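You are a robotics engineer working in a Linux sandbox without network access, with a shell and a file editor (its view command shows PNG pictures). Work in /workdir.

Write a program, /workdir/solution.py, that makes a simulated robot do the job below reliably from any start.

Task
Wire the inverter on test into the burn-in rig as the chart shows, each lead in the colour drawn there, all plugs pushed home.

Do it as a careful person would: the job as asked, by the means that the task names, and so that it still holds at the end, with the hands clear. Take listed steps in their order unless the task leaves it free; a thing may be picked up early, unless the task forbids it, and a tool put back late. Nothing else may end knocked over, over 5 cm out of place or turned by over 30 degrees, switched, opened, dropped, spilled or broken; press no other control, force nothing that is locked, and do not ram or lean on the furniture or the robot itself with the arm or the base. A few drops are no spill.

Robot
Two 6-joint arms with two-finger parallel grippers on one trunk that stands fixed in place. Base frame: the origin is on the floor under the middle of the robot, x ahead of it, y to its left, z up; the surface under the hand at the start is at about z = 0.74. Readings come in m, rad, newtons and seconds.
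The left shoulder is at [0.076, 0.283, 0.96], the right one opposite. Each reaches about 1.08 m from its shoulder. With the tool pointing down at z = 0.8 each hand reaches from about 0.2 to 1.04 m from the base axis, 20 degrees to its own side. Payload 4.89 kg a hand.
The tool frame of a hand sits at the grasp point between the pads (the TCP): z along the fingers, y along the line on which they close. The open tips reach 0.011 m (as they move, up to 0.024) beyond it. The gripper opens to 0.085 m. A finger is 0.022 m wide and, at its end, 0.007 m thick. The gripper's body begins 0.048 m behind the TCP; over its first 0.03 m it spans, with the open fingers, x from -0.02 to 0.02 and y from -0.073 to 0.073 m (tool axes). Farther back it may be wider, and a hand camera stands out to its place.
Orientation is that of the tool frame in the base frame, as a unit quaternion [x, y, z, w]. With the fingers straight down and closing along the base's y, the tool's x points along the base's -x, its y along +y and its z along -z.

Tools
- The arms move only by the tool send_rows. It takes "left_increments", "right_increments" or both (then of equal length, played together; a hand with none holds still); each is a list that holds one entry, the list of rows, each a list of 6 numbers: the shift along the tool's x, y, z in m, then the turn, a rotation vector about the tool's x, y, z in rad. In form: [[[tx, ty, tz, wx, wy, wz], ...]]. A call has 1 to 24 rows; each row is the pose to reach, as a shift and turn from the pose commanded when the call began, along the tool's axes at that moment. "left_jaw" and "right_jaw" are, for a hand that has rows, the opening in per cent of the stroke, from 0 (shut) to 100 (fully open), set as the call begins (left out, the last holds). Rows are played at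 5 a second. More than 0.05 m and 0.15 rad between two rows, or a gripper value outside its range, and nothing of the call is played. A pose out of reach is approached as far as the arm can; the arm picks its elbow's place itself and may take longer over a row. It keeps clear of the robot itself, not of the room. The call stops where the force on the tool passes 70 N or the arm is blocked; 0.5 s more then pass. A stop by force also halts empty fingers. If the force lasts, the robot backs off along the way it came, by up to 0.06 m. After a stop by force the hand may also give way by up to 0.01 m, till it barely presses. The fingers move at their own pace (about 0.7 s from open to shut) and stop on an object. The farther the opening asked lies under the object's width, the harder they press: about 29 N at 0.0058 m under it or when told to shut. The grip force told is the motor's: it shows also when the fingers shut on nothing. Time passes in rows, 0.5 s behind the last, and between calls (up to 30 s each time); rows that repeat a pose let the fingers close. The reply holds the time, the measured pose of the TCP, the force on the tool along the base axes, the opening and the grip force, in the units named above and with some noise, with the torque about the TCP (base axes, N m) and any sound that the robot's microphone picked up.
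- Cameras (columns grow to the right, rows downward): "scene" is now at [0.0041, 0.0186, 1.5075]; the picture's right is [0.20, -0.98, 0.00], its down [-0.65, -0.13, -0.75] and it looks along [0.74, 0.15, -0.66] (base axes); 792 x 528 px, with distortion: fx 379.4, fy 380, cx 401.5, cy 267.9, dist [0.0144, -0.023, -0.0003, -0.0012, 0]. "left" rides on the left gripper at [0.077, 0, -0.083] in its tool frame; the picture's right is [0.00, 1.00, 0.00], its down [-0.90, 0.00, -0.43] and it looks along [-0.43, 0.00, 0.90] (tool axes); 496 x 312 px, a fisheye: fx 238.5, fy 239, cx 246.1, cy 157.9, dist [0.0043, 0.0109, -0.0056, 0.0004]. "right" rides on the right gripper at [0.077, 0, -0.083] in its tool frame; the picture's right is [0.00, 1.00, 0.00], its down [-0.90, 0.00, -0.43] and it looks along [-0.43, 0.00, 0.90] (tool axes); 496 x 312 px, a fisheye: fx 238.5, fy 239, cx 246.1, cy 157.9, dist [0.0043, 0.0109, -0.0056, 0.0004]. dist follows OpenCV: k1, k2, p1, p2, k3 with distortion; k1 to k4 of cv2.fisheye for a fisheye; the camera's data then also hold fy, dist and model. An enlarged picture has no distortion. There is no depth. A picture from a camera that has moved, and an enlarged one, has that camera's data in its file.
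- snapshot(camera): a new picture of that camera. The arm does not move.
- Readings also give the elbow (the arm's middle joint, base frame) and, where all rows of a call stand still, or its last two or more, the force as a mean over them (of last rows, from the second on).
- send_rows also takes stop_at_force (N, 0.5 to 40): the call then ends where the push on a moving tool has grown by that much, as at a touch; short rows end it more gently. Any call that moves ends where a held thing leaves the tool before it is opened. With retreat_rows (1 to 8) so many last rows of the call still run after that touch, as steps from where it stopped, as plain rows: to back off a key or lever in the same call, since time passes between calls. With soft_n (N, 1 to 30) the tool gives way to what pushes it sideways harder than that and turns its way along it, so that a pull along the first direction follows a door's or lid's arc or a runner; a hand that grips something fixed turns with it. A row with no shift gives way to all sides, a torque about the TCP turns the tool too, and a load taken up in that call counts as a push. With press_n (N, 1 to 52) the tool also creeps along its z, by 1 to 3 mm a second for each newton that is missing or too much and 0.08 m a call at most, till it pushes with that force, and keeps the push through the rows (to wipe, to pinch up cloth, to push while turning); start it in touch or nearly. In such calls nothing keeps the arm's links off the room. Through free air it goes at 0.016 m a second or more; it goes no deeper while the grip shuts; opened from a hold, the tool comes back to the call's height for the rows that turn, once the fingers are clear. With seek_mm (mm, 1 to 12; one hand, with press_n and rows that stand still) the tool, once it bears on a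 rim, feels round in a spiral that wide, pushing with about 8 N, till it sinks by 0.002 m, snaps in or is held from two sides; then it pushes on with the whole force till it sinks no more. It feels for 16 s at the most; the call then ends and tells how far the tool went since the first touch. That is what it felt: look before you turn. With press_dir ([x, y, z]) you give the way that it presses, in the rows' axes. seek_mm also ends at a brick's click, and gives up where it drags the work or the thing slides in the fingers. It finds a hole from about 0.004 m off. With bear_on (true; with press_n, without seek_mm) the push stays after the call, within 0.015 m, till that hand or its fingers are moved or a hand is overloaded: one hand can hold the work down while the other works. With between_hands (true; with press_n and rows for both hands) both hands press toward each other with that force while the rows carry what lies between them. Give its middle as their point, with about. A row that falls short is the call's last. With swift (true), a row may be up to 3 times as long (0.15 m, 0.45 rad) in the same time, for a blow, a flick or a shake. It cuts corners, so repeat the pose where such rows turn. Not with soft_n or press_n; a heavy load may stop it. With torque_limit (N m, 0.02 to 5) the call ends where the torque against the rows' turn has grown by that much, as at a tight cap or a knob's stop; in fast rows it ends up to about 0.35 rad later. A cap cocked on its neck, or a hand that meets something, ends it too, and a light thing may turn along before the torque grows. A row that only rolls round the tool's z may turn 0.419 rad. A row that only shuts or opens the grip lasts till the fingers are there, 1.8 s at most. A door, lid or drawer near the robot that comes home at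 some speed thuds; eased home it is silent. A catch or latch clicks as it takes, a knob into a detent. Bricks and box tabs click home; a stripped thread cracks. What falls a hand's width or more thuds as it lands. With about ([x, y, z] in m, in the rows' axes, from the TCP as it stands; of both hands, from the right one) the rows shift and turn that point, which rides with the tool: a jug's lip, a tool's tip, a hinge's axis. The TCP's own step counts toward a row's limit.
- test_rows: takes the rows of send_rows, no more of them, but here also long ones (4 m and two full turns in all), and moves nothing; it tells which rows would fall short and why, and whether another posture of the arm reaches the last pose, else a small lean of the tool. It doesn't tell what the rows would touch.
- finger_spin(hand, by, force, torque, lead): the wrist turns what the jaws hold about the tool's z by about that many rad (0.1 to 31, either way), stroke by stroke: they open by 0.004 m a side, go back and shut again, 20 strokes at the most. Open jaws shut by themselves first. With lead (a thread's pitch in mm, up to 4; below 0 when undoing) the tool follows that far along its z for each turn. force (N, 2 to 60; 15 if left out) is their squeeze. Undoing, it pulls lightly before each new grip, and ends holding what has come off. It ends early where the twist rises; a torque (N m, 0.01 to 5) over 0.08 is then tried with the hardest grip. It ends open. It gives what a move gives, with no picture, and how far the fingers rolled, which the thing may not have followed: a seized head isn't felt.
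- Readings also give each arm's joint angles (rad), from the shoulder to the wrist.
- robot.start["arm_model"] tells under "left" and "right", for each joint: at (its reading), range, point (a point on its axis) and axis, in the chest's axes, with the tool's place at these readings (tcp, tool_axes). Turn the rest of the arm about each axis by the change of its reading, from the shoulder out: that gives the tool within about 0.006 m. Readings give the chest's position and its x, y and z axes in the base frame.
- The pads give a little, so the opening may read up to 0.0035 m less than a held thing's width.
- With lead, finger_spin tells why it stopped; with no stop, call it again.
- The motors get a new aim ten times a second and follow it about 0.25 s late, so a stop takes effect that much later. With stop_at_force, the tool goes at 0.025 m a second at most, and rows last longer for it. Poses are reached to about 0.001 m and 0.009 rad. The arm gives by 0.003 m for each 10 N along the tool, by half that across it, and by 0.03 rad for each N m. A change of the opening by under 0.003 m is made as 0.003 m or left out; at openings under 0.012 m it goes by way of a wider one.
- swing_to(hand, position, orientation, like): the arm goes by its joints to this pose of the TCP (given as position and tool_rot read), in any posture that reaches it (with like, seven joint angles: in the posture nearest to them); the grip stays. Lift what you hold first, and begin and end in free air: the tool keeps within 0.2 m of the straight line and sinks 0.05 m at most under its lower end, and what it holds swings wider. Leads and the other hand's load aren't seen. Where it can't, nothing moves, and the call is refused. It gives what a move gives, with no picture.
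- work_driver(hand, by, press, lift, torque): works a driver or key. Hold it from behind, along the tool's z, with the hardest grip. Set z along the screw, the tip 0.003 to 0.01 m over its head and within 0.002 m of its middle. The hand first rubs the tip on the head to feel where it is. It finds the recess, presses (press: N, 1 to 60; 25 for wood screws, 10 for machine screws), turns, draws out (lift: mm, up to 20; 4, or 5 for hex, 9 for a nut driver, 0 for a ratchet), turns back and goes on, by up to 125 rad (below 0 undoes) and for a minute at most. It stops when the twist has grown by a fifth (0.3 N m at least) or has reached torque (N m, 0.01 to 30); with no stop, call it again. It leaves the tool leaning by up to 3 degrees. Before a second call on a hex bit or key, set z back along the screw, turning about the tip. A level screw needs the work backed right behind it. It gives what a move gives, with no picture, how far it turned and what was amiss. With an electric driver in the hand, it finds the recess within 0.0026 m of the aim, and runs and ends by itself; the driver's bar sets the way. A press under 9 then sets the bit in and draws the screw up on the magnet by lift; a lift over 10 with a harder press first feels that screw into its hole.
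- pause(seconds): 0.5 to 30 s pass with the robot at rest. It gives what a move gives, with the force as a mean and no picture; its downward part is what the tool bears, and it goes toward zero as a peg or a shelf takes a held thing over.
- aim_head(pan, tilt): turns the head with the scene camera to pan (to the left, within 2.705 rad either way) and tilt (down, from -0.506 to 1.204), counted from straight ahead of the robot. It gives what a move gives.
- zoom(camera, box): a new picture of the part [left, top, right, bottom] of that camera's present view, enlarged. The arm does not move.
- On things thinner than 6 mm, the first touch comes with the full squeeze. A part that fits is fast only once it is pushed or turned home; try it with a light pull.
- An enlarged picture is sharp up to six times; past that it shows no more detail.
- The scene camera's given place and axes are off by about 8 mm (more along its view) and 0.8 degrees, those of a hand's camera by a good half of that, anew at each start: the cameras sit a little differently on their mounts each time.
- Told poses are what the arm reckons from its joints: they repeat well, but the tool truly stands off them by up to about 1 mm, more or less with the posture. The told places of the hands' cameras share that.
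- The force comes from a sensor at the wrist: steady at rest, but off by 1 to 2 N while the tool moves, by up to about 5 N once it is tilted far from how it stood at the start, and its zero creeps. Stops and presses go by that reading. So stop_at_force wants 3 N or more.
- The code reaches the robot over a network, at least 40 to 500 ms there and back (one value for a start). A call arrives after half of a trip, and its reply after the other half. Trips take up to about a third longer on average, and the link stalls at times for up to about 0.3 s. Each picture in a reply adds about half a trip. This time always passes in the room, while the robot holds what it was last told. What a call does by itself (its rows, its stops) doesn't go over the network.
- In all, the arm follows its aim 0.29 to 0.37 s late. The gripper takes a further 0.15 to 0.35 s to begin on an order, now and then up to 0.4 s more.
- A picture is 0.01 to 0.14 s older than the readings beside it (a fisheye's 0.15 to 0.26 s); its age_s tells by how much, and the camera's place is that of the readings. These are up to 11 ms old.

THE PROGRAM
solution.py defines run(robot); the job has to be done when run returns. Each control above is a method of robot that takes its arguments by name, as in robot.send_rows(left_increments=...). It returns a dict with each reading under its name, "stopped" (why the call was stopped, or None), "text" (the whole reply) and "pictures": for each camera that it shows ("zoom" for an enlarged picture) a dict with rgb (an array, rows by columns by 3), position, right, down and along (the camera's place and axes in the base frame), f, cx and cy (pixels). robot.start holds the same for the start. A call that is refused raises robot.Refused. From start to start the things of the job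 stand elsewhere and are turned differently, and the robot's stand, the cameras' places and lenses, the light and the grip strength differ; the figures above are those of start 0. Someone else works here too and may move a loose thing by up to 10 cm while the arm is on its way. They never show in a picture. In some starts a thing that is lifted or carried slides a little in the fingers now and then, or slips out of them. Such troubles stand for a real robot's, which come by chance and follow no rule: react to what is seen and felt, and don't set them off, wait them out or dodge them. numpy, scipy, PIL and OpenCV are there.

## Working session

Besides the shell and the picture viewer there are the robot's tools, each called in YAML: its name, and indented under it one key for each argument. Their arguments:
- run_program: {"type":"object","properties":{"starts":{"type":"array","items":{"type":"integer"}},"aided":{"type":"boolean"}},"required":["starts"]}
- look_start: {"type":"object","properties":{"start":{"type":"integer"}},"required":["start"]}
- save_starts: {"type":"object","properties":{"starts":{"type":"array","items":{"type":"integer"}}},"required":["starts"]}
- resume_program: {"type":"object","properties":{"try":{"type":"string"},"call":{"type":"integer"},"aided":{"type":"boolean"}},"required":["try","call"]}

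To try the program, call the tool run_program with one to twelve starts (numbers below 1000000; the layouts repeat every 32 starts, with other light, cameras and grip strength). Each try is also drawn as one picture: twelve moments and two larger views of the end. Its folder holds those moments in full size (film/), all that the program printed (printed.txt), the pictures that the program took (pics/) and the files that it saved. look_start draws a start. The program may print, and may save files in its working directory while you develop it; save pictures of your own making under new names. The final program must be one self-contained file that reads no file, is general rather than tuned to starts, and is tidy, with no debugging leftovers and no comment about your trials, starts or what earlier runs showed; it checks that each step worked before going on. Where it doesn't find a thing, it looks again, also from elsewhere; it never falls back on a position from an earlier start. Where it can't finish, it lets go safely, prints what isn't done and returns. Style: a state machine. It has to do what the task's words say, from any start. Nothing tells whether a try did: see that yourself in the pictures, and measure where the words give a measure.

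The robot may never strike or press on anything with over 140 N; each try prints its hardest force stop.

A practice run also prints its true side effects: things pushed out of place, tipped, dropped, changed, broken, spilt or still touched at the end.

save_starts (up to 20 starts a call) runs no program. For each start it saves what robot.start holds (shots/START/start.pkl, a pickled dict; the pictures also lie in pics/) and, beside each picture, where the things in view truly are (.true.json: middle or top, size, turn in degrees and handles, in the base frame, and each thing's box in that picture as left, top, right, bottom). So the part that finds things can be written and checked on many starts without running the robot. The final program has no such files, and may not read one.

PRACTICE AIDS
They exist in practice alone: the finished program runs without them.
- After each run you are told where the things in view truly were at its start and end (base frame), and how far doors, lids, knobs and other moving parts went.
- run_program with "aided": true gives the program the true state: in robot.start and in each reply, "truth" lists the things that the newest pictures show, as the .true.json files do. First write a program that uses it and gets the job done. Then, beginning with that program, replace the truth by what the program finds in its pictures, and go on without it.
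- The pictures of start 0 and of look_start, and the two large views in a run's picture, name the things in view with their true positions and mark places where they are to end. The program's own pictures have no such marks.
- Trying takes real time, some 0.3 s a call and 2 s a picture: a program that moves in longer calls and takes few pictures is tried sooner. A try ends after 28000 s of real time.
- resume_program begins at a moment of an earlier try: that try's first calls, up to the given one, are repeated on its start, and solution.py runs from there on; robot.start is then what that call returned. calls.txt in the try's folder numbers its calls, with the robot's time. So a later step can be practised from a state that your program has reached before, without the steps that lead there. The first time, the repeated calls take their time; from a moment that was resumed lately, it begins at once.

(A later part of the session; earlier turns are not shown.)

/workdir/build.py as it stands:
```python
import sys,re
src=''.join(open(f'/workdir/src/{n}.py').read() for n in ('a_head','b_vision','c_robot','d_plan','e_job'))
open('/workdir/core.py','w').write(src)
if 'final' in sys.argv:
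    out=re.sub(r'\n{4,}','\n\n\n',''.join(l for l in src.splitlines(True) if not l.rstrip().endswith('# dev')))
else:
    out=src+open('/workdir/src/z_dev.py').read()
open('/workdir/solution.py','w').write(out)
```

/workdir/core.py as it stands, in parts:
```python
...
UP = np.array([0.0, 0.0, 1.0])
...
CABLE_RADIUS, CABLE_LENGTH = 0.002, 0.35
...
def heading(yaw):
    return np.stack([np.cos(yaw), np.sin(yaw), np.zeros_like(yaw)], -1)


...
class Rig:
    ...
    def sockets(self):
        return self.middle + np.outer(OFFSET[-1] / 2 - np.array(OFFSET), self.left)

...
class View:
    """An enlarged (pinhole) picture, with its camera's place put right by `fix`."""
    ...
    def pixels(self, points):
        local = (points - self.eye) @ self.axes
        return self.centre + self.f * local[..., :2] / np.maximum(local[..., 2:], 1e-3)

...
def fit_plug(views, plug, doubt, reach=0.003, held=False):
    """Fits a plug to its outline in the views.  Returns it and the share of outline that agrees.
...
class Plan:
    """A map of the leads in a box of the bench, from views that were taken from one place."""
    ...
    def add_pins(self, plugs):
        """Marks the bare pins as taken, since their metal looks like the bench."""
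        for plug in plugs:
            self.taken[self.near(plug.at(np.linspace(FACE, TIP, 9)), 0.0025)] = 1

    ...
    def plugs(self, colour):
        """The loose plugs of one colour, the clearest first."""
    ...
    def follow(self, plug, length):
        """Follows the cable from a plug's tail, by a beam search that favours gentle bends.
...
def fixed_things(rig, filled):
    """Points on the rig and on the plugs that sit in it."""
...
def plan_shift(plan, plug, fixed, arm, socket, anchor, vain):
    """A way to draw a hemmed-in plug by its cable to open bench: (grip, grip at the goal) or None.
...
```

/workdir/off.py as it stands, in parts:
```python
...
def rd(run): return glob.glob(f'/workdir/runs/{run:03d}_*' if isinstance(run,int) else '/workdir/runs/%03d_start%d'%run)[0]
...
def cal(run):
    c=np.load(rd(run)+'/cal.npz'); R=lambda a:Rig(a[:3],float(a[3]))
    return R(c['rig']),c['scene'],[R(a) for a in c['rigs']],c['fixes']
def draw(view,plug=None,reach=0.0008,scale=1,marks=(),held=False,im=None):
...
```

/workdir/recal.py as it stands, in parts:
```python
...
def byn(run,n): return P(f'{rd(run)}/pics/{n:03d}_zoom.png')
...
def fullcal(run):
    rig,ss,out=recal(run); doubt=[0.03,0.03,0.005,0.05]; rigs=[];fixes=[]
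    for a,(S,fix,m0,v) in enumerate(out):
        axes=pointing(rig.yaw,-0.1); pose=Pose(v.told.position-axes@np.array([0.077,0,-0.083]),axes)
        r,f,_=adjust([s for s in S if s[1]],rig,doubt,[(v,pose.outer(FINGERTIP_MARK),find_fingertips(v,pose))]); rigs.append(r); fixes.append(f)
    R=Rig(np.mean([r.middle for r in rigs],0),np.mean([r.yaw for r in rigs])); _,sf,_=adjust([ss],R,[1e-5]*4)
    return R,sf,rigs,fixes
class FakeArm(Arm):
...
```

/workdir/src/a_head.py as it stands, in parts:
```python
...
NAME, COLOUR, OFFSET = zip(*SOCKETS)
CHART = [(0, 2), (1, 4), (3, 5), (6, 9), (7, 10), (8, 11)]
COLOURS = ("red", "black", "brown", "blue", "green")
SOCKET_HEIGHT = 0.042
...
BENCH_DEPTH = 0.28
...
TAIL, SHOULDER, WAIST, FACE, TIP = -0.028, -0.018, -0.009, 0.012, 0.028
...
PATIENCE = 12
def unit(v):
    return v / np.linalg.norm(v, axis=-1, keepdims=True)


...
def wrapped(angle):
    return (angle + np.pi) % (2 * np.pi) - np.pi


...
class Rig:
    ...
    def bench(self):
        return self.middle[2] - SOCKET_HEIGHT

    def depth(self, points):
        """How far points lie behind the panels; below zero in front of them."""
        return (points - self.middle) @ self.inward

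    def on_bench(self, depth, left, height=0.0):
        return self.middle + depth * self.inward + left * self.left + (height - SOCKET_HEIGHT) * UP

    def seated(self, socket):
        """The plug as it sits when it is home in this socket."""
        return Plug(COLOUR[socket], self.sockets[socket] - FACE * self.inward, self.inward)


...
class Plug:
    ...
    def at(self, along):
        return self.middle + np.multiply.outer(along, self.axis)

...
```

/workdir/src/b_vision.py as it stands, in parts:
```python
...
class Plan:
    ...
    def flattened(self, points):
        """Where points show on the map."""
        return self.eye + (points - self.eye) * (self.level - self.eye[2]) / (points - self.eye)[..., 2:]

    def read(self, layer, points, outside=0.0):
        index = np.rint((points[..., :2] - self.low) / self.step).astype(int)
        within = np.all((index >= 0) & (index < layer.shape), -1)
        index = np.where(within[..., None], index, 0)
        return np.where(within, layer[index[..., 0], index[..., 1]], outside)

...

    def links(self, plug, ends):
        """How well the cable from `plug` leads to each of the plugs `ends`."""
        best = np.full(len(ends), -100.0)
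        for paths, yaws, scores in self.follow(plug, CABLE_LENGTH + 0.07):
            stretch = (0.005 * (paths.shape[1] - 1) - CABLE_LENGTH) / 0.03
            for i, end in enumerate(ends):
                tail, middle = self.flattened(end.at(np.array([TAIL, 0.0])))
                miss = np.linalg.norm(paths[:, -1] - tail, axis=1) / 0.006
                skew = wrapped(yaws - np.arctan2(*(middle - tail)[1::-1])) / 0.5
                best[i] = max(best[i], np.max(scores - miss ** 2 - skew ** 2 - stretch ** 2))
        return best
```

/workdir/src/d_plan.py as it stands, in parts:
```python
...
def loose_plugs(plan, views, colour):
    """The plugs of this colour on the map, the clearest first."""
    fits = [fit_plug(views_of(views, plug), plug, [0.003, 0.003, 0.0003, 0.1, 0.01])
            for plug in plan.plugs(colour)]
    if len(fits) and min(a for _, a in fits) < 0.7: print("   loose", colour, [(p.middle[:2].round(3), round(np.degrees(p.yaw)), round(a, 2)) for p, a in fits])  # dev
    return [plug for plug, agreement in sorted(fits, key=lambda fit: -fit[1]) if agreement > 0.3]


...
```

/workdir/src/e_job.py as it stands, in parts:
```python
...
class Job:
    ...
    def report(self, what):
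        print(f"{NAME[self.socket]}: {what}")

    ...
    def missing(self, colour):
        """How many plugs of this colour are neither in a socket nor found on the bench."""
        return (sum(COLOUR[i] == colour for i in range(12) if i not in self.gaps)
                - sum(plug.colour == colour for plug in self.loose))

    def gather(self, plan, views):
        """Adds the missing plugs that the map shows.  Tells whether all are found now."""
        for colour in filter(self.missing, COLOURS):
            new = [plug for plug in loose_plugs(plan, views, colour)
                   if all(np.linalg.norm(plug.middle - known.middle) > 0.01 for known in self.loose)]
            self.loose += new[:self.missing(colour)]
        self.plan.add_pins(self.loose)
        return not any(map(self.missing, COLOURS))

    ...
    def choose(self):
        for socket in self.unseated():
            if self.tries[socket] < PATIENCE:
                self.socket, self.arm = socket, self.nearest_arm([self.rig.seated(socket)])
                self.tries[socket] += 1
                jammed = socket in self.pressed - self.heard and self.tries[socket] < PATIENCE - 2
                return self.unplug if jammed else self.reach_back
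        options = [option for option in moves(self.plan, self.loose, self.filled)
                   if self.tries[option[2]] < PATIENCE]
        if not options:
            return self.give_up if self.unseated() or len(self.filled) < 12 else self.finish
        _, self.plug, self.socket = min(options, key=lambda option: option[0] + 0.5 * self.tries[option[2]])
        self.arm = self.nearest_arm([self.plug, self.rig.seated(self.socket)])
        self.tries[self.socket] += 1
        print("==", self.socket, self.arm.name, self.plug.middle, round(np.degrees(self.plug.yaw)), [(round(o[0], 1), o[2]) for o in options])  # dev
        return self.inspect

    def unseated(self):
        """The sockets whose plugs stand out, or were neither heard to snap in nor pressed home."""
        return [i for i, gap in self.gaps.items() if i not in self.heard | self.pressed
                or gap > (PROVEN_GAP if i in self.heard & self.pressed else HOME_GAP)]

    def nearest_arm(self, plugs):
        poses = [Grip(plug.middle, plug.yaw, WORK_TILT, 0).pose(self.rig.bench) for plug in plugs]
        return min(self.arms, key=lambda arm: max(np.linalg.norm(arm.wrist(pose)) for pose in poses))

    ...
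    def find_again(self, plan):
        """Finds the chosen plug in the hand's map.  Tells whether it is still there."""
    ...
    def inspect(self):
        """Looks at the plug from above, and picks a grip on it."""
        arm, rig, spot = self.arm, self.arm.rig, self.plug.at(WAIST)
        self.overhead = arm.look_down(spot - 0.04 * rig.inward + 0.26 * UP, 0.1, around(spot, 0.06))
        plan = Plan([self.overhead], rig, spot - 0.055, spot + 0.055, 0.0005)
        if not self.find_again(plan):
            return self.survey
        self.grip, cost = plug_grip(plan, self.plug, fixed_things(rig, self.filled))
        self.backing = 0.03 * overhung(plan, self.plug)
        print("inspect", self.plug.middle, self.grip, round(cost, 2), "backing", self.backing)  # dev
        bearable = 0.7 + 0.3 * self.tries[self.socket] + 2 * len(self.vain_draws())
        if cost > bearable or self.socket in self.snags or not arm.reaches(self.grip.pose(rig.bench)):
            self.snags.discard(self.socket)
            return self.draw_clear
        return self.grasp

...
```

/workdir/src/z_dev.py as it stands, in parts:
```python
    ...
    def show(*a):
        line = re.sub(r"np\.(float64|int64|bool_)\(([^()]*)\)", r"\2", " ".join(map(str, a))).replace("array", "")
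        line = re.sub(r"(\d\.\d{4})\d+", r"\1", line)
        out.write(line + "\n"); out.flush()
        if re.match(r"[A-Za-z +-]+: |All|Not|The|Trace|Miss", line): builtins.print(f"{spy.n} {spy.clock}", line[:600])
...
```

```bash
cd /workdir && cat src/d_plan.py | sed -n 85,150p && cat src/z_dev.py && grep -n "# dev" src/*.py
```

```text
def cable_grips(plan, plug, cable, fixed, arm):
    """Grips on the cable behind a plug: (cost, grip, length of cable up to the grip)."""
    for index in range(2, len(cable) - 4, 2):
        point, length = cable[index], 0.005 * index
        way = (cable[index - 2] - cable[index + 2]) * [1, 1, 0]
        if (plan.read(plan.shares[plug.colour], cable[index - 2:index + 3]).mean() < 0.4
                or not plan.read(plan.bench, point - 0.015 * plan.rig.inward)):
            continue
        for sense in (1, -1):
            grip = Grip(point, np.arctan2(*(sense * way)[1::-1]), 0.0, 0.018)
            pose = grip.pose(plan.rig.bench)
            if arm.reaches(pose) and not hand_hits(pose, grip.opening, fixed):
                clutter = grip.clutter(plan, plug.colour, CABLE_RADIUS + 0.001)
                yield clutter / 10 + 15 * length + 0.2 * abs(grip.yaw), grip, length


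def plan_shift(plan, plug, fixed, arm, socket, anchor, vain):
    """A way to draw a hemmed-in plug by its cable to open bench: (grip, grip at the goal) or None.

    `anchor` is the tail of the lead's other plug, if that is seated.  `vain` are the points
    at which the cable has been drawn without moving the plug.
    """
    rig = plan.rig
    paths, _, scores = plan.follow(plug, CABLE_LENGTH)[-1]
    cable = paths[scores.argmax(), :30]
    body = plug.at(np.linspace(TAIL, TIP - 0.01, 8))
    own = plan.near(plug.at(np.linspace(TAIL, TIP, 30)), 0.009) | plan.near(cable, 0.006)
    room = ndimage.distance_transform_edt(~ndimage.binary_opening((plan.taken > 0.6) & ~own)) * plan.step
    steps = np.arange(-0.15, 0.151, 0.01)
    least = 0.025 + 0.02 * min(len(vain), 3)
    shifts = np.array([(x, y, 0) for x in steps for y in steps if least < np.hypot(x, y) < 0.16])

    def crowding(points, wide, narrow):
        return ramp(plan.read(room, points).min(1), wide, narrow)

    choices = []
    for cost, grip, length in cable_grips(plan, plug, cable, fixed, arm):
        cost += sum(3 * ramp(np.linalg.norm(grip.point - point), 0.06, 0.02) for point in vain)
        goals = grip.point + shifts
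        way = grip.point + np.linspace(0.1, 1, 20)[:, None] * shifts[:, None]
        cost = (cost + 1.5 * crowding(way, 0.016, 0.004) + 5 * np.linalg.norm(shifts, axis=1)
                + 5 * np.linalg.norm(goals - socket, axis=1) + 20 * (rig.depth(goals) < 0.03 - BENCH_DEPTH))
        if anchor is not None:
            cost += 20 * (np.linalg.norm(goals - anchor, axis=1) > CABLE_LENGTH - length - 0.06)
        for yaw in (plug.yaw, *(rig.yaw + np.linspace(-1, 1, 5))):
            turn = wrapped(yaw - plug.yaw)
            laid = goals[:, None] + (body - grip.point) @ turned(turn * UP).T
            behind = goals[:, None] + (cable[:round(length / 0.005)] - grip.point) @ turned(turn * UP).T
            total = (cost + 8 * crowding(laid, 0.035, 0.012) + crowding(behind, 0.008, 0.002)
                     + 8 * ramp(rig.depth(laid).max(1), -0.08, -0.04) + abs(turn) * (0.3 + 10 * length)
                     + 2 * max(abs(wrapped(yaw - rig.yaw)) - 0.6, 0))
            for best in np.argsort(total)[:3]:
                choices.append((total[best], grip, Grip(goals[best], grip.yaw + turn, 0.0, grip.opening)))
    for cost, grip, goal in sorted(choices, key=lambda choice: choice[0]):
        poses = [end.pose(rig.bench) for end in (grip, goal)]
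        if (cost < 20 and arm.reaches(poses[1]) and not hand_hits(poses[1], goal.opening, fixed)
                and abs(arm.roll(poses[1]) - arm.roll(poses[0])) < np.pi + 0.3):
            print("shift plan", round(cost, 2), grip, goal)  # dev
            return grip, goal
    return None


def centred(held):
    """A plug in the tool's frame, as the closing fingers centre it."""


def run(robot):
    import time, traceback, pickle, builtins, re, io, os
    np.set_printoptions(precision=4, suppress=True, linewidth=250)
    out = open("log.txt", "w")
    def show(*a):
        line = re.sub(r"np\.(float64|int64|bool_)\(([^()]*)\)", r"\2", " ".join(map(str, a))).replace("array", "")
        line = re.sub(r"(\d\.\d{4})\d+", r"\1", line)
        out.write(line + "\n"); out.flush()
        if re.match(r"[A-Za-z +-]+: |All|Not|The|Trace|Miss", line): builtins.print(f"{spy.n} {spy.clock}", line[:600])
    globals()["print"] = show
    class Spy:
        def __init__(s): s.start, s.Refused, s.n, s.clock, s.zooms = robot.start, robot.Refused, 0, 0, 0
        def __getattr__(s, name):
            def call(**k):
                s.n += 1
                r = getattr(robot, name)(**k)
                s.zooms += name == "zoom"
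                s.clock = r.get("clock", s.clock)
                heard = [l for l in r["text"].split("\n") if l.startswith("heard") and l != "heard: snap"]
                if heard: show("   ", s.n, heard)
                if r.get("stopped") and "as much as was asked" not in r["stopped"]: show("   ", s.n, "STOPPED", r["stopped"][:140])
                return r
            return call
    spy = Spy(); t0 = time.time()
    if robot.start["clock"] > 1:
        folder = open("/workdir/resume.txt").read().strip()
        spy.start = pickle.load(open(f"/workdir/shots/{int(folder.split('start')[-1]) % 32}/start.pkl", "rb"))
    job = Job(spy)
    state = job.locate_rig
    if robot.start["clock"] > 1:
        c = np.load(open("/workdir/resume.txt").read().strip() + "/cal.npz"); R = lambda a: Rig(a[:3], float(a[3]))
        job.rig, job.scene.fix = R(c["rig"]), c["scene"]
        for arm, r, f in zip(job.arms, c["rigs"], c["fixes"]): arm.rig, arm.camera.fix = R(r), f; arm._read(robot.pause(seconds=0.5))
        job.heard = set(range(12)) - set(map(int, open("/workdir/silent.txt").read().split())); job.pressed = set(range(12)) - job.heard; job.gaps = {}
        job.scene_pose = camera_pose(spy.snapshot(camera="scene")["pictures"]["scene"])
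        first = open("/workdir/first.txt").read().split()
        state = getattr(job, first[0])
        if first[1:]: job.arm, job.socket = job.arms[int(first[1])], int(first[2])
    try:
        stop = int(open("/workdir/stop.txt").read())
        while state and spy.n < stop:
            show(f"[{state.__name__} call {spy.n} zoom {spy.zooms} t {spy.clock} real {time.time() - t0:.0f}]")
            if state.__name__ == "survey":
                np.savez("cal.npz", rig=[*job.rig.middle, job.rig.yaw], scene=job.scene.fix, rigs=[[*a.rig.middle, a.rig.yaw] for a in job.arms], fixes=[a.camera.fix for a in job.arms])
            state = state()
    except Exception:
        show(traceback.format_exc()[-1500:])
    builtins.print("gaps", [round(1e3 * float(g), 1) for g in job.gaps.values()], "real", round(time.time() - t0))
src/b_vision.py:325:    print("held", (1e3 * (plug.at(TIP) - expected.at(TIP))).round(1), plug.axis[1:].round(3), round(agreement, 2), "| slid", (1e3 * (slid.at(TIP) - expected.at(TIP))).round(1), slid.axis[1:].round(3), round(better, 2))  # dev
src/c_robot.py:136:            print("   drive", (1e3 * (self.pose.outer(held_at) - start)).round(1), self.force.round(1), self.width, self.snapped)  # dev
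src/d_plan.py:144:            print("shift plan", round(cost, 2), grip, goal)  # dev
src/d_plan.py:166:    if len(fits) and min(a for _, a in fits) < 0.7: print("   loose", colour, [(p.middle[:2].round(3), round(np.degrees(p.yaw)), round(a, 2)) for p, a in fits])  # dev
src/d_plan.py:186:    print("   seated", socket, round(end, 4), round((plug.middle - found.middle) @ plug.axis, 4)) if not -0.022 < end < -0.018 else 0  # dev
src/d_plan.py:202:            print("links", links[np.triu_indices(len(ends), 1)].round(), links.T[np.triu_indices(len(ends), 1)].round())  # dev
src/e_job.py:76:        print([len(s[1]) for s in sightings], len(self.scene_sighting[1]))  # dev
src/e_job.py:86:        print("mark", view.pixels(mark), find_fingertips(view, arm.pose), view.pixel_size(mark), arm.camera.fix, arm.pose.position, Rotation.from_matrix(arm.pose.axes).as_quat().round(5).tolist())  # dev
src/e_job.py:90:        print(arm.rig, arm.camera.fix, misfit)  # dev
src/e_job.py:118:        print("filled", {i: round(1e3 * g, 1) for i, g in self.gaps.items()})  # dev
src/e_job.py:127:        print("Missing: ", [c for c in COLOURS if self.missing(c)])  # dev
src/e_job.py:158:        print("==", self.socket, self.arm.name, self.plug.middle, round(np.degrees(self.plug.yaw)), [(round(o[0], 1), o[2]) for o in options])  # dev
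src/e_job.py:197:        print("inspect", self.plug.middle, self.grip, round(cost, 2), "backing", self.backing)  # dev
src/e_job.py:209:        print("touch", arm.pose.position - pose.position, bool(arm.stopped))  # dev
src/e_job.py:236:            print("cable", arm.width)  # dev
src/e_job.py:240:                print("drawn", arm.pose.position - goal.position, arm.force, arm.width, bool(arm.stopped))  # dev
src/e_job.py:250:        print("hover", plug.middle - self.plug.middle, round(plug.axis[2], 3), round(agreement, 2), "raised", raised.middle - self.plug.middle, round(raised.axis[2], 3), round(better, 2))  # dev
src/e_job.py:260:            print("width", arm.width)  # dev
src/e_job.py:299:        print("carried", arm.force, arm.width) if np.linalg.norm(arm.force) > 2.5 or arm.width < 0.011 else 0  # dev
src/e_job.py:314:        print("hole", None if hole is None else (hole - socket).round(4)) if hole is None or np.linalg.norm(hole - socket) > 0.001 else 0  # dev
src/e_job.py:333:        print("enter", round(self.sunk(), 4), arm.force, bool(arm.stopped))  # dev
src/e_job.py:337:            print("SEEK", (arm.pose.outer(self.held.at(TIP)) - self.hole).round(4), arm.force, arm.snapped)  # dev
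src/e_job.py:375:            print("relief", arm.width)  # dev
src/e_job.py:398:        print("unplugged", arm.width, arm.force)  # dev
```

```bash
cd /workdir && cat > t68.py <<'EOF'
from recal import *
run=(28,68); R,sf,rigs,fixes=fullcal(run)
np.savez(rd(run)+'/cal.npz',rig=[*R.middle,R.yaw],scene=sf,rigs=[[*r.middle,r.yaw] for r in rigs],fixes=fixes)
a=0; rig=rigs[a]; v=View(byn(run,337),fixes[a]); print(v.eye)
spot=v.eye-0.35*UP+0.02*rig.inward; spot[2]=rig.bench
plan=Plan([v],rig,spot-0.17,spot+0.17,0.001)
pl=plan.plugs('red'); print(pl)
plug=min(pl,key=lambda p:abs(p.yaw)); plug,_=fit_plug([v],plug,[0.002,0.002,0.0002,0.1,0.005])
plan.add_pins(pl)
filled={0,1,2,4,7,8,10,11}
g=plan_shift(plan,plug,fixed_things(rig,filled),FakeArm(a),rig.sockets[3],None,[])
print(plug,rig)
im=draw(v,plug,scale=2)
paths,_,scores=plan.follow(plug,CABLE_LENGTH)[-1]
for q in v.pixels(paths[scores.argmax()]): cv2.circle(im,tuple((2*q).astype(int)),1,(0,255,0),-1)
for gg,c in zip(g,((255,0,255),(0,255,255))):
    p=v.pixels(np.array([gg.point,gg.point+0.02*heading(gg.yaw)]))*2
    cv2.arrowedLine(im,tuple(p[0].astype(int)),tuple(p[1].astype(int)),c,2)
show([im])
EOF
python t68.py; grep -n "" runs/028_start68/calls.txt | sed -n 318,340p
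```

```text
[0.6197 0.0183 1.0927]
[Plug(colour='red', middle=array([ 0.6797, -0.0438,  0.746 ]), axis=array([ 0.4226, -0.9063,  0.    ])), Plug(colour='red', middle=array([0.7077, 0.0182, 0.746 ]), axis=array([0.9962, 0.0872, 0.    ])), Plug(colour='red', middle=array([0.7637, 0.1482, 0.746 ]), axis=array([1., 0., 0.]))]
shift plan 2.53 Grip(point=array([0.7163, 0.1462, 0.746 ]), yaw=np.float64(0.008735690881651622), tilt=0.0, opening=0.018) Grip(point=array([0.6663, 0.1062, 0.746 ]), yaw=np.float64(0.9724592565077264), tilt=0.0, opening=0.018)
Plug(colour='red', middle=array([0.7643, 0.1478, 0.746 ]), axis=array([0.9994, 0.0337, 0.0002])) Rig(middle=array([ 0.7821, -0.0483,  0.782 ]), yaw=np.float64(-0.002615237151714955))
318:318 774.6 s send_rows
319:319 775.9 s send_rows
320:320 777.0 s pause
321:321 777.1 s zoom
322:322 778.8 s send_rows
323:323 780.0 s send_rows
324:324 781.1 s send_rows
325:325 784.1 s send_rows
326:326 785.5 s send_rows
327:327 786.8 s send_rows
328:328 788.1 s send_rows
329:329 789.5 s send_rows
330:330 790.8 s send_rows
331:331 792.2 s send_rows
332:332 793.3 s send_rows
333:333 795.1 s send_rows
334:334 796.6 s send_rows
335:335 798.0 s send_rows
336:336 799.7 s send_rows
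337:337 806.3 s send_rows
338:338 831.9 s send_rows
339:339 832.0 s zoom
340:340 832.2 s zoom
```

View /workdir/v/a.png

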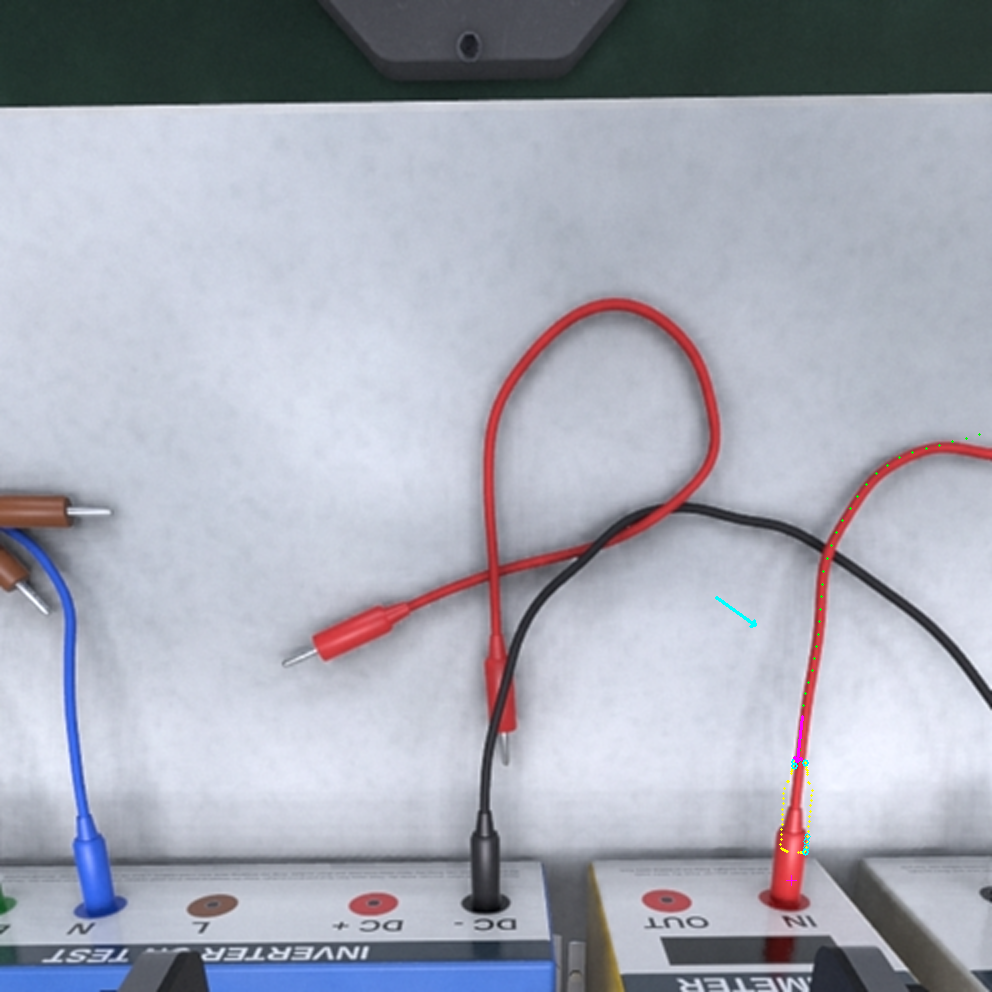

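```bash
cd /workdir && sed -i 's/plug=min(pl,key=lambda p:abs(p.yaw))/plug=pl[1]/' t68.py && python t68.py
```

```text
[0.6197 0.0183 1.0927]
[Plug(colour='red', middle=array([ 0.6797, -0.0438,  0.746 ]), axis=array([ 0.4226, -0.9063,  0.    ])), Plug(colour='red', middle=array([0.7077, 0.0182, 0.746 ]), axis=array([0.9962, 0.0872, 0.    ])), Plug(colour='red', middle=array([0.7637, 0.1482, 0.746 ]), axis=array([1., 0., 0.]))]
shift plan 2.74 Grip(point=array([0.6294, 0.0156, 0.746 ]), yaw=np.float64(0.009729567584274228), tilt=0.0, opening=0.018) Grip(point=array([ 0.5394, -0.0544,  0.746 ]), yaw=np.float64(0.009729567584274228), tilt=0.0, opening=0.018)
Plug(colour='red', middle=array([0.7073, 0.0187, 0.746 ]), axis=array([ 0.9982,  0.0597, -0.0001])) Rig(middle=array([ 0.7821, -0.0483,  0.782 ]), yaw=np.float64(-0.002615237151714955))
```

View /workdir/v/a.png

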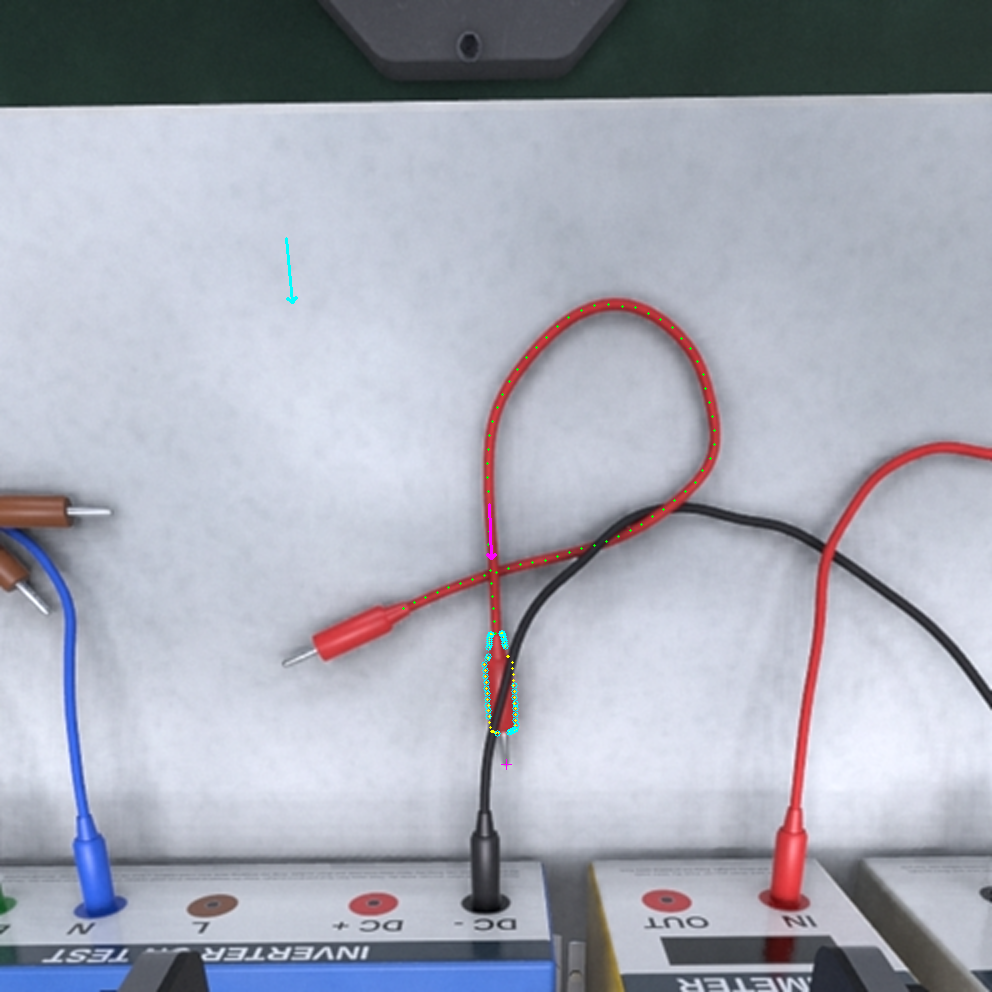

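```bash
cd /workdir && cp -r src src_v28 && python - <<'EOF'
def sub(f,a,b):
    s=open('src/'+f).read(); assert s.count(a)==1,(f,a,s.count(a)); open('src/'+f,'w').write(s.replace(a,b))
sub('a_head.py','''COLOURS = ("red"''','''MATE = dict(CHART + [line[::-1] for line in CHART])
COLOURS = ("red"''')
sub('b_vision.py','''    def links(self, plug, ends):''','''    def trace(self, plug):
        """The likeliest course of the cable from a plug's tail, in steps of 5 mm."""
        paths, _, scores = self.follow(plug, CABLE_LENGTH)[-1]
        return paths[scores.argmax()]

    def far_end(self, plug):
        """The plug that would lie where the cable from this one ends or leaves the bench."""
        cable = self.trace(plug)
        cable = cable[np.minimum.accumulate(self.rig.depth(cable)) > 0.005 - BENCH_DEPTH]
        axis = unit(cable[-1] - cable[-3])
        return Plug(plug.colour, cable[-1] - TAIL * axis, axis)

    def links(self, plug, ends):''')
sub('d_plan.py','''    rig = plan.rig
    paths, _, scores = plan.follow(plug, CABLE_LENGTH)[-1]
    cable = paths[scores.argmax(), :30]
''','''    rig, cable = plan.rig, plan.trace(plug)[:30]
''')
sub('d_plan.py','''    choices = []
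    for cost, grip, length in cable_grips''','''    def brink(points, margin):
        return np.maximum(margin - BENCH_DEPTH - rig.depth(points), 0)

    choices = []
    for cost, grip, length in cable_grips''')
sub('d_plan.py','''                + 5 * np.linalg.norm(goals - socket, axis=1) + 20 * (rig.depth(goals) < 0.03 - BENCH_DEPTH))
''','''                + 5 * np.linalg.norm(goals - socket, axis=1)
                + 25 * brink(goals, 0.03 + length) + 20 * (brink(goals, 0.03) > 0))
''')
sub('d_plan.py','''                     + 2 * max(abs(wrapped(yaw - rig.yaw)) - 0.6, 0))
''','''                     + 2 * max(abs(wrapped(yaw - rig.yaw)) - 0.6, 0) + 100 * brink(laid, 0.05).max(1))
''')
sub('e_job.py','''            new = [plug for plug in loose_plugs(plan, views, colour)
                   if all(np.linalg.norm(plug.middle - known.middle) > 0.01 for known in self.loose)]
''','''            known = [plug.middle for plug in self.loose]
            known += [plan.flattened(self.rig.seated(i).at(along - gap)) for i, gap in self.gaps.items()
                      if COLOUR[i] == colour for along in np.linspace(TAIL, FACE, 9)]
            new = [plug for plug in loose_plugs(plan, views, colour)
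                   if all(np.linalg.norm(plug.middle - point) > 0.01 for point in known)]
''')
sub('e_job.py','''return self.give_up if self.unseated() or len(self.filled) < 12 else self.finish''','''return self.reel_in if self.unseated() or len(self.filled) < 12 else self.finish''')
sub('e_job.py','''        if not self.find_again(plan):
            return self.survey
        mate = next(sum(line) - self.socket for line in CHART if self.socket in line)
        anchor =''','''        return self.draw(plan) if self.find_again(plan) else self.survey

    def reel_in(self):
        """Draws in the cable of a plug that was not found, as when it hangs over the bench's edge."""
        for socket in (MATE[i] for i in self.filled if MATE[i] not in self.filled):
            if self.missing(COLOUR[socket]) and self.tries[socket] < PATIENCE:
                self.socket, self.plug = socket, self.plan.far_end(self.rig.seated(MATE[socket]))
                self.arm = self.nearest_arm([self.plug])
                self.tries[socket] += 1
                self.report("the plug is not to be seen, drawing its cable in")
                return self.draw(self.plan)
        return self.give_up

    def draw(self, plan):
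        arm, rig, mate = self.arm, self.arm.rig, MATE[self.socket]
        anchor =''')
EOF
python build.py && sed -n '/def draw_clear/,/def grasp/p' src/e_job.py && python t68.py
cat > t69.py <<'EOF'
from recal import *
run=(28,68); R,sf,rigs,fixes=fullcal(run)
views=[View(byn(run,387+j),sf) for j in range(3)]
plan=Plan(views,R,R.on_bench(-0.36,-0.6),R.on_bench(0.05,0.6),0.001)
plug=plan.far_end(R.seated(5)); print(plug)
filled={0,1,2,4,5,7,8,10,11}
t=time.time()
g=plan_shift(plan,plug,fixed_things(R,filled),FakeArm(1),R.sockets[3],R.seated(5).at(TAIL),[]); print(time.time()-t)
v=views[0]; im=draw(v,plug,scale=2)
for q in v.pixels(plan.trace(plug)): cv2.circle(im,tuple((2*q).astype(int)),1,(0,255,0),-1)
for gg,c in zip(g,((255,0,255),(0,255,255))):
    p=v.pixels(np.array([gg.point,gg.point+0.02*heading(gg.yaw)]))*2
    cv2.arrowedLine(im,tuple(p[0].astype(int)),tuple(p[1].astype(int)),c,2)
show([im])
EOF
python t69.py
```

```text
    def draw_clear(self):
        """Draws a plug that the fingers cannot get at out into the open, by its cable."""
        self.report("no room to grip the plug, drawing it clear")
        arm = min(self.arms, key=lambda arm: np.linalg.norm(self.plug.middle[:2] - arm.foot))
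        if arm is not self.arm:
            self.arm.park()
        self.arm, rig = arm, arm.rig
        plan = self.map_from_above(arm, (self.plug.middle - rig.middle) @ rig.left)
        return self.draw(plan) if self.find_again(plan) else self.survey

    def reel_in(self):
        """Draws in the cable of a plug that was not found, as when it hangs over the bench's edge."""
        for socket in (MATE[i] for i in self.filled if MATE[i] not in self.filled):
            if self.missing(COLOUR[socket]) and self.tries[socket] < PATIENCE:
                self.socket, self.plug = socket, self.plan.far_end(self.rig.seated(MATE[socket]))
                self.arm = self.nearest_arm([self.plug])
                self.tries[socket] += 1
                self.report("the plug is not to be seen, drawing its cable in")
                return self.draw(self.plan)
        return self.give_up

    def draw(self, plan):
        arm, rig, mate = self.arm, self.arm.rig, MATE[self.socket]
        anchor = rig.seated(mate).at(TAIL) if mate in self.filled else None
        shift = plan_shift(plan, self.plug, fixed_things(rig, self.filled), arm,
                           rig.sockets[self.socket], anchor, self.vain_draws())
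        self.draws.append((self.plug.middle, shift[0].point if shift else self.plug.middle))
        if shift is None:
            return self.survey
        start, goal = (grip.pose(rig.bench) for grip in shift)
        arm.travel(start.shifted(0.06 * UP), start.shifted(0.03 * UP), opening=shift[0].opening)
        if self.set_down_fingers(shift[0]):
            arm.set_jaws(0.0, 0.0005 * UP)
            print("cable", arm.width)  # dev
            if 0.001 < arm.width < 0.007:
                arm.move(start.shifted(0.008 * UP), goal.shifted(0.008 * UP), goal.shifted(0.002 * UP),
                         pace=[0.004, 0.01, 0.003], stop_at_force=8)
                print("drawn", arm.pose.position - goal.position, arm.force, arm.width, bool(arm.stopped))  # dev
        return self.withdraw

    def grasp(self):
[0.6197 0.0183 1.0927]
[Plug(colour='red', middle=array([ 0.6797, -0.0438,  0.746 ]), axis=array([ 0.4226, -0.9063,  0.    ])), Plug(colour='red', middle=array([0.7077, 0.0182, 0.746 ]), axis=array([0.9962, 0.0872, 0.    ])), Plug(colour='red', middle=array([0.7637, 0.1482, 0.746 ]), axis=array([1., 0., 0.]))]
shift plan 2.75 Grip(point=array([0.6294, 0.0156, 0.746 ]), yaw=np.float64(0.009729567584274228), tilt=0.0, opening=0.018) Grip(point=array([ 0.5994, -0.1044,  0.746 ]), yaw=np.float64(-0.052613745819507625), tilt=0.0, opening=0.018)
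Plug(colour='red', middle=array([0.7073, 0.0187, 0.746 ]), axis=array([ 0.9982,  0.0597, -0.0001])) Rig(middle=array([ 0.7821, -0.0483,  0.782 ]), yaw=np.float64(-0.002615237151714955))
Plug(colour='red', middle=array([ 0.5051, -0.0206,  0.7458]), axis=array([-0.2785, -0.9604,  0.    ]))
shift plan 2.63 Grip(point=array([0.5175, 0.0258, 0.7458]), yaw=np.float64(1.3885459646620328), tilt=0.0, opening=0.018) Grip(point=array([0.5575, 0.0358, 0.7458]), yaw=np.float64(2.7401386182518177), tilt=0.0, opening=0.018)
0.47920846939086914
```

View /workdir/v/a.png

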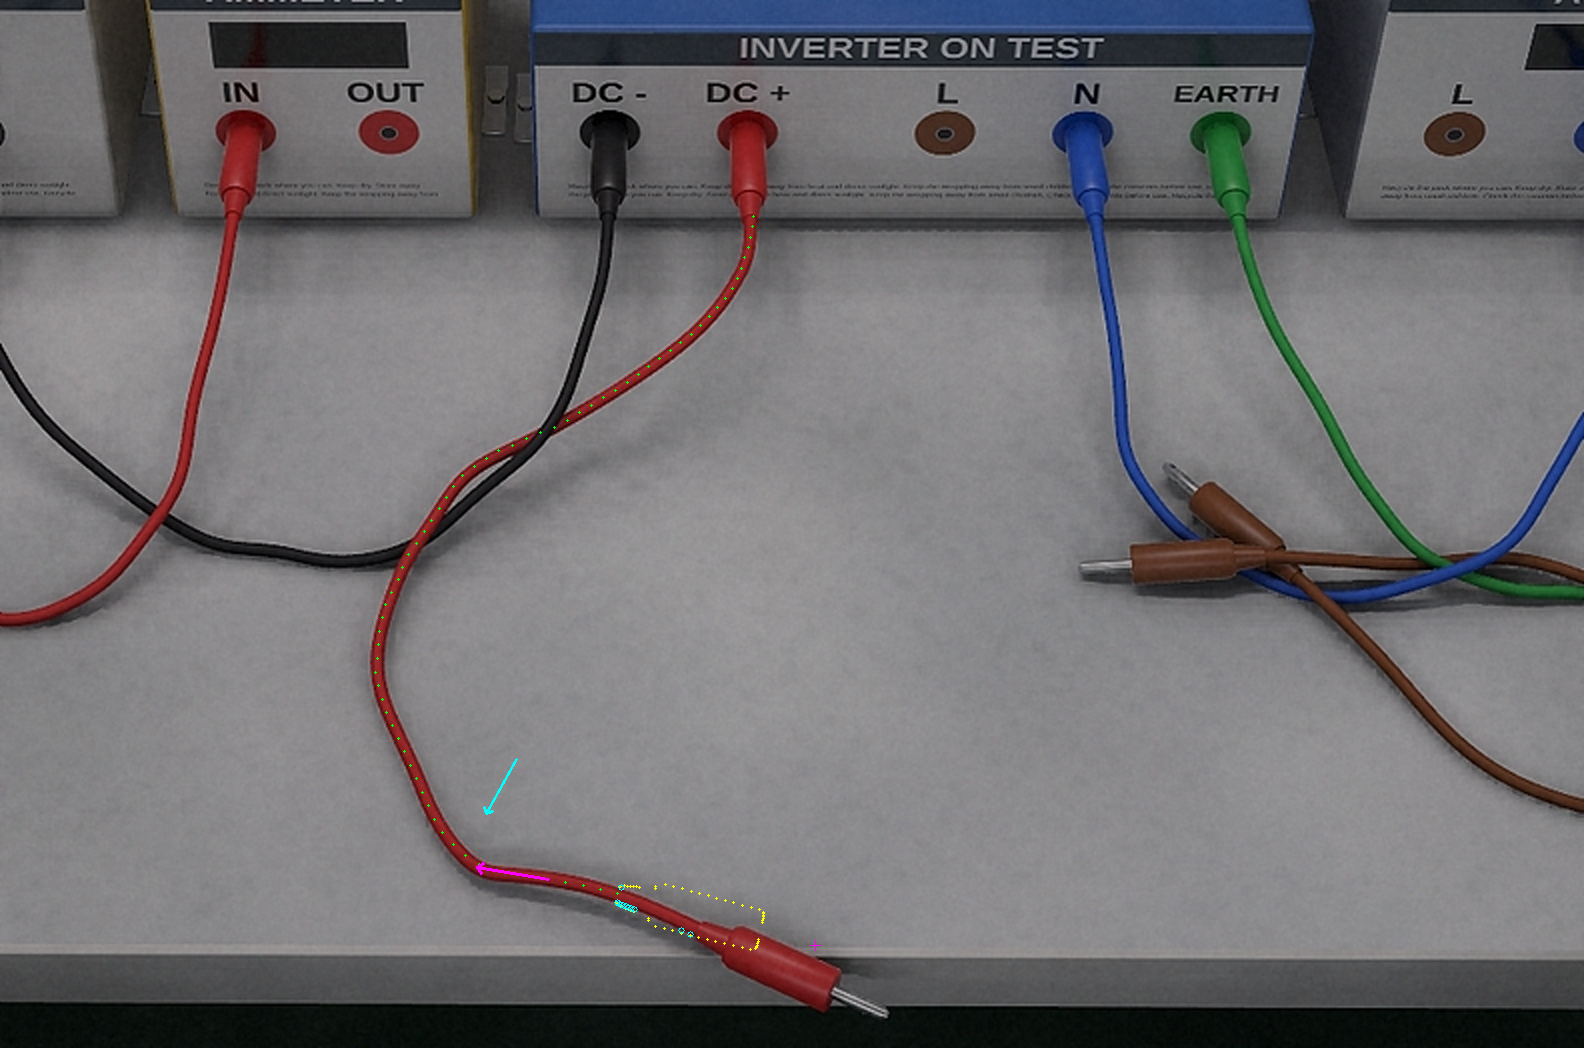

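```bash
cd /workdir && sed -i 's/25 \* brink(goals, 0.03 + length)/25 * brink(goals, 0.06 + length)/' src/d_plan.py && python build.py && python t68.py | grep shift && python t69.py | grep shift && echo /workdir/runs/028_start68 > resume.txt && echo survey > first.txt && echo > silent.txt && cat stop.txt && ls shots | tr '\n' ' '
```

```text
shift plan 2.84 Grip(point=array([0.6294, 0.0156, 0.746 ]), yaw=np.float64(0.009729567584274228), tilt=0.0, opening=0.018) Grip(point=array([ 0.6094, -0.0644,  0.746 ]), yaw=np.float64(-0.5526137458195076), tilt=0.0, opening=0.018)
shift plan 2.63 Grip(point=array([0.5175, 0.0258, 0.7458]), yaw=np.float64(1.3885459646620328), tilt=0.0, opening=0.018) Grip(point=array([0.5875, 0.0358, 0.7458]), yaw=np.float64(2.7401386182518177), tilt=0.0, opening=0.018)
5000
0 1 10 11 12 13 14 15 16 17 18 19 2 20 21 22 23 24 25 26 27 28 29 3 30 31 4 5 6 7 8 9 
```

resume_program:
  try: "028_start68"
  call: 338

```text
start 68: the program ran to its end; ended at 1273 s after 181 calls; force stops 0; side effects: none; picture: runs/029_start68/film.png
truly, at the start (base frame, m): red test lead middle [0.619, 0.316, 0.743]; red banana plug middle [0.733, 0.327, 0.746], turned -101.0 degrees; red banana plug middle [0.721, 0.264, 0.746], turned -101.0 degrees; black test lead middle [0.547, 0.102, 0.744]; black banana plug middle [0.651, 0.148, 0.746], turned -86.0 degrees; black banana plug middle [0.661, 0.086, 0.746], turned -82.0 degrees; red test lead middle [0.587, 0.023, 0.744]; red banana plug middle [0.706, 0.04, 0.746], turned -94.0 degrees; red banana plug middle [0.686, -0.02, 0.746], turned -94.0 degrees; brown test lead middle [0.511, -0.162, 0.745]; brown banana plug middle [0.624, -0.122, 0.746], turned -86.0 degrees;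 brown banana plug middle [0.617, -0.187, 0.746], turned -84.0 degrees; blue test lead middle [0.643, -0.102, 0.743]; blue banana plug middle [0.756, -0.122, 0.746], turned -116.0 degrees; blue banana plug middle [0.728, -0.179, 0.746], turned -116.0 degrees; green test lead middle [0.557, -0.249, 0.744]
truly, at the end (base frame, m): red test lead middle [0.666, 0.203, 0.761]; red banana plug middle [0.771, 0.274, 0.782], turned -90.0 degrees; red banana plug middle [0.771, 0.133, 0.782], turned -90.0 degrees; black test lead middle [0.675, 0.115, 0.76]; black banana plug middle [0.771, 0.224, 0.782], turned -90.0 degrees; black banana plug middle [0.771, 0.011, 0.782], turned -90.0 degrees; red test lead middle [0.689, 0.048, 0.768]; red banana plug middle [0.771, 0.085, 0.782], turned 90.0 degrees; red banana plug middle [0.771, -0.035, 0.782], turned 89.0 degrees; brown test lead middle [0.678, -0.202, 0.771]; brown banana plug middle [0.771, -0.271, 0.782], turned -90.0 degrees; brown banana plug middle [0.771, -0.101, 0.782], turned -89.0 degrees; blue test lead middle [0.67, -0.233, 0.766]; blue banana plug middle [0.771, -0.147, 0.782], turned -90.0 degrees; blue banana plug middle [0.771, -0.321, 0.782], turned -90.0 degrees; green test lead middle [0.67, -0.274, 0.76]
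4 0 Missing:  ['red']
21 863.6 load L: no room to grip the plug, drawing it clear
35 916.2 Missing:  ['red']
79 1018.0 Missing:  ['red']
122 1112.9 Missing:  ['red']
136 1136.3 ammeter OUT: the plug is not to be seen, drawing its cable in
179 1272.7 All six leads are in.
gaps [0.5, 0.5, 0.5, 1.0, 0.3, 0.6, 0.3, 0.6, 0.4, 0.3, 0.4, 0.5] real 514
```

```bash
cd /workdir && ls runs | tail -4 && grep -n "shift plan\|drawn\|cable \|reel_in\|inspect \|touch" runs/029_start68/log.txt | cut -c1-260 && ls runs/029_start68/pics | grep png | tr '\n' ' '
```

```text
028_start80
028_start81
028_start95
029_start68
11:[inspect call 18 zoom 7 t 859.2 real 27]
12:inspect [ 0.6476 -0.1821  0.7455] Grip(point=([ 0.6414, -0.1888,  0.7455]), yaw=0.6578, tilt=0.25, opening=0.018) 6.38 backing 0.03
15:shift plan 2.56 Grip(point=([ 0.5928, -0.2219,  0.7455]), yaw=0.5396, tilt=0.0, opening=0.018) Grip(point=([ 0.6128, -0.1119,  0.7455]), yaw=0.3797, tilt=0.0, opening=0.018)
16:touch [-0.0002 -0.0001  0.0006] True
17:cable 0.0031
18:drawn [-0.0003  0.0005  0.002 ] [-0.1 -0.2  0.1] 0.0031 False
29:[inspect call 49 zoom 16 t 941.1 real 121]
30:inspect [ 0.6866 -0.119   0.7455] Grip(point=([ 0.6824, -0.1242,  0.7455]), yaw=1.1212, tilt=0.25, opening=0.022) 0.14 backing 0.0
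33:touch [ 0.     -0.0002  0.0002] True
56:[inspect call 93 zoom 26 t 1042.3 real 255]
57:inspect [ 0.6516 -0.1116  0.7455] Grip(point=([ 0.6426, -0.1123,  0.7455]), yaw=0.0792, tilt=0.25, opening=0.022) 0.0 backing 0.0
60:touch [0.0001 0.0007 0.0005] True
81:[reel_in call 136 zoom 36 t 1136.3 real 366]
82:ammeter OUT: the plug is not to be seen, drawing its cable in
83:shift plan 2.79 Grip(point=([0.5188, 0.0259, 0.7458]), yaw=-1.7680, tilt=0.0, opening=0.018) Grip(point=([0.5888, 0.0359, 0.7458]), yaw=-0.4265, tilt=0.0, opening=0.018)
84:touch [ 0.0002 -0.0004 -0.    ] True
85:cable 0.0024
86:drawn [ 0.0001 -0.0001  0.0018] [-0.4 -0.2  1.7] 0.0024 False
92:[inspect call 148 zoom 39 t 1192.4 real 425]
93:inspect [ 0.6437 -0.0116  0.746 ] Grip(point=([ 0.637 , -0.0056,  0.746 ]), yaw=-0.7336, tilt=0.25, opening=0.022) 0.0 backing 0.0
96:touch [ 0.0005 -0.0001 -0.0002] True
390_scene.png 391_zoom.png 392_zoom.png 393_zoom.png 396_zoom.png 399_zoom.png 403_zoom.png 406_zoom.png 410_zoom.png 413_zoom.png 423_zoom.png 424_zoom.png 425_zoom.png 428_zoom.png 431_zoom.png 436_zoom.png 439_zoom.png 443_zoom.png 446_zoom.png 452_zoom.png 469_zoom.png 470_zoom.png 471_zoom.png 474_zoom.png 477_zoom.png 482_zoom.png 485_zoom.png 489_zoom.png 492_zoom.png 498_zoom.png 514_zoom.png 515_zoom.png 516_zoom.png 519_zoom.png 522_zoom.png 526_zoom.png 529_zoom.png 541_zoom.png 542_zoom.png 543_zoom.png 546_zoom.png 549_zoom.png 556_zoom.png 573_zoom.png 574_zoom.png 575_zoom.png 
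```

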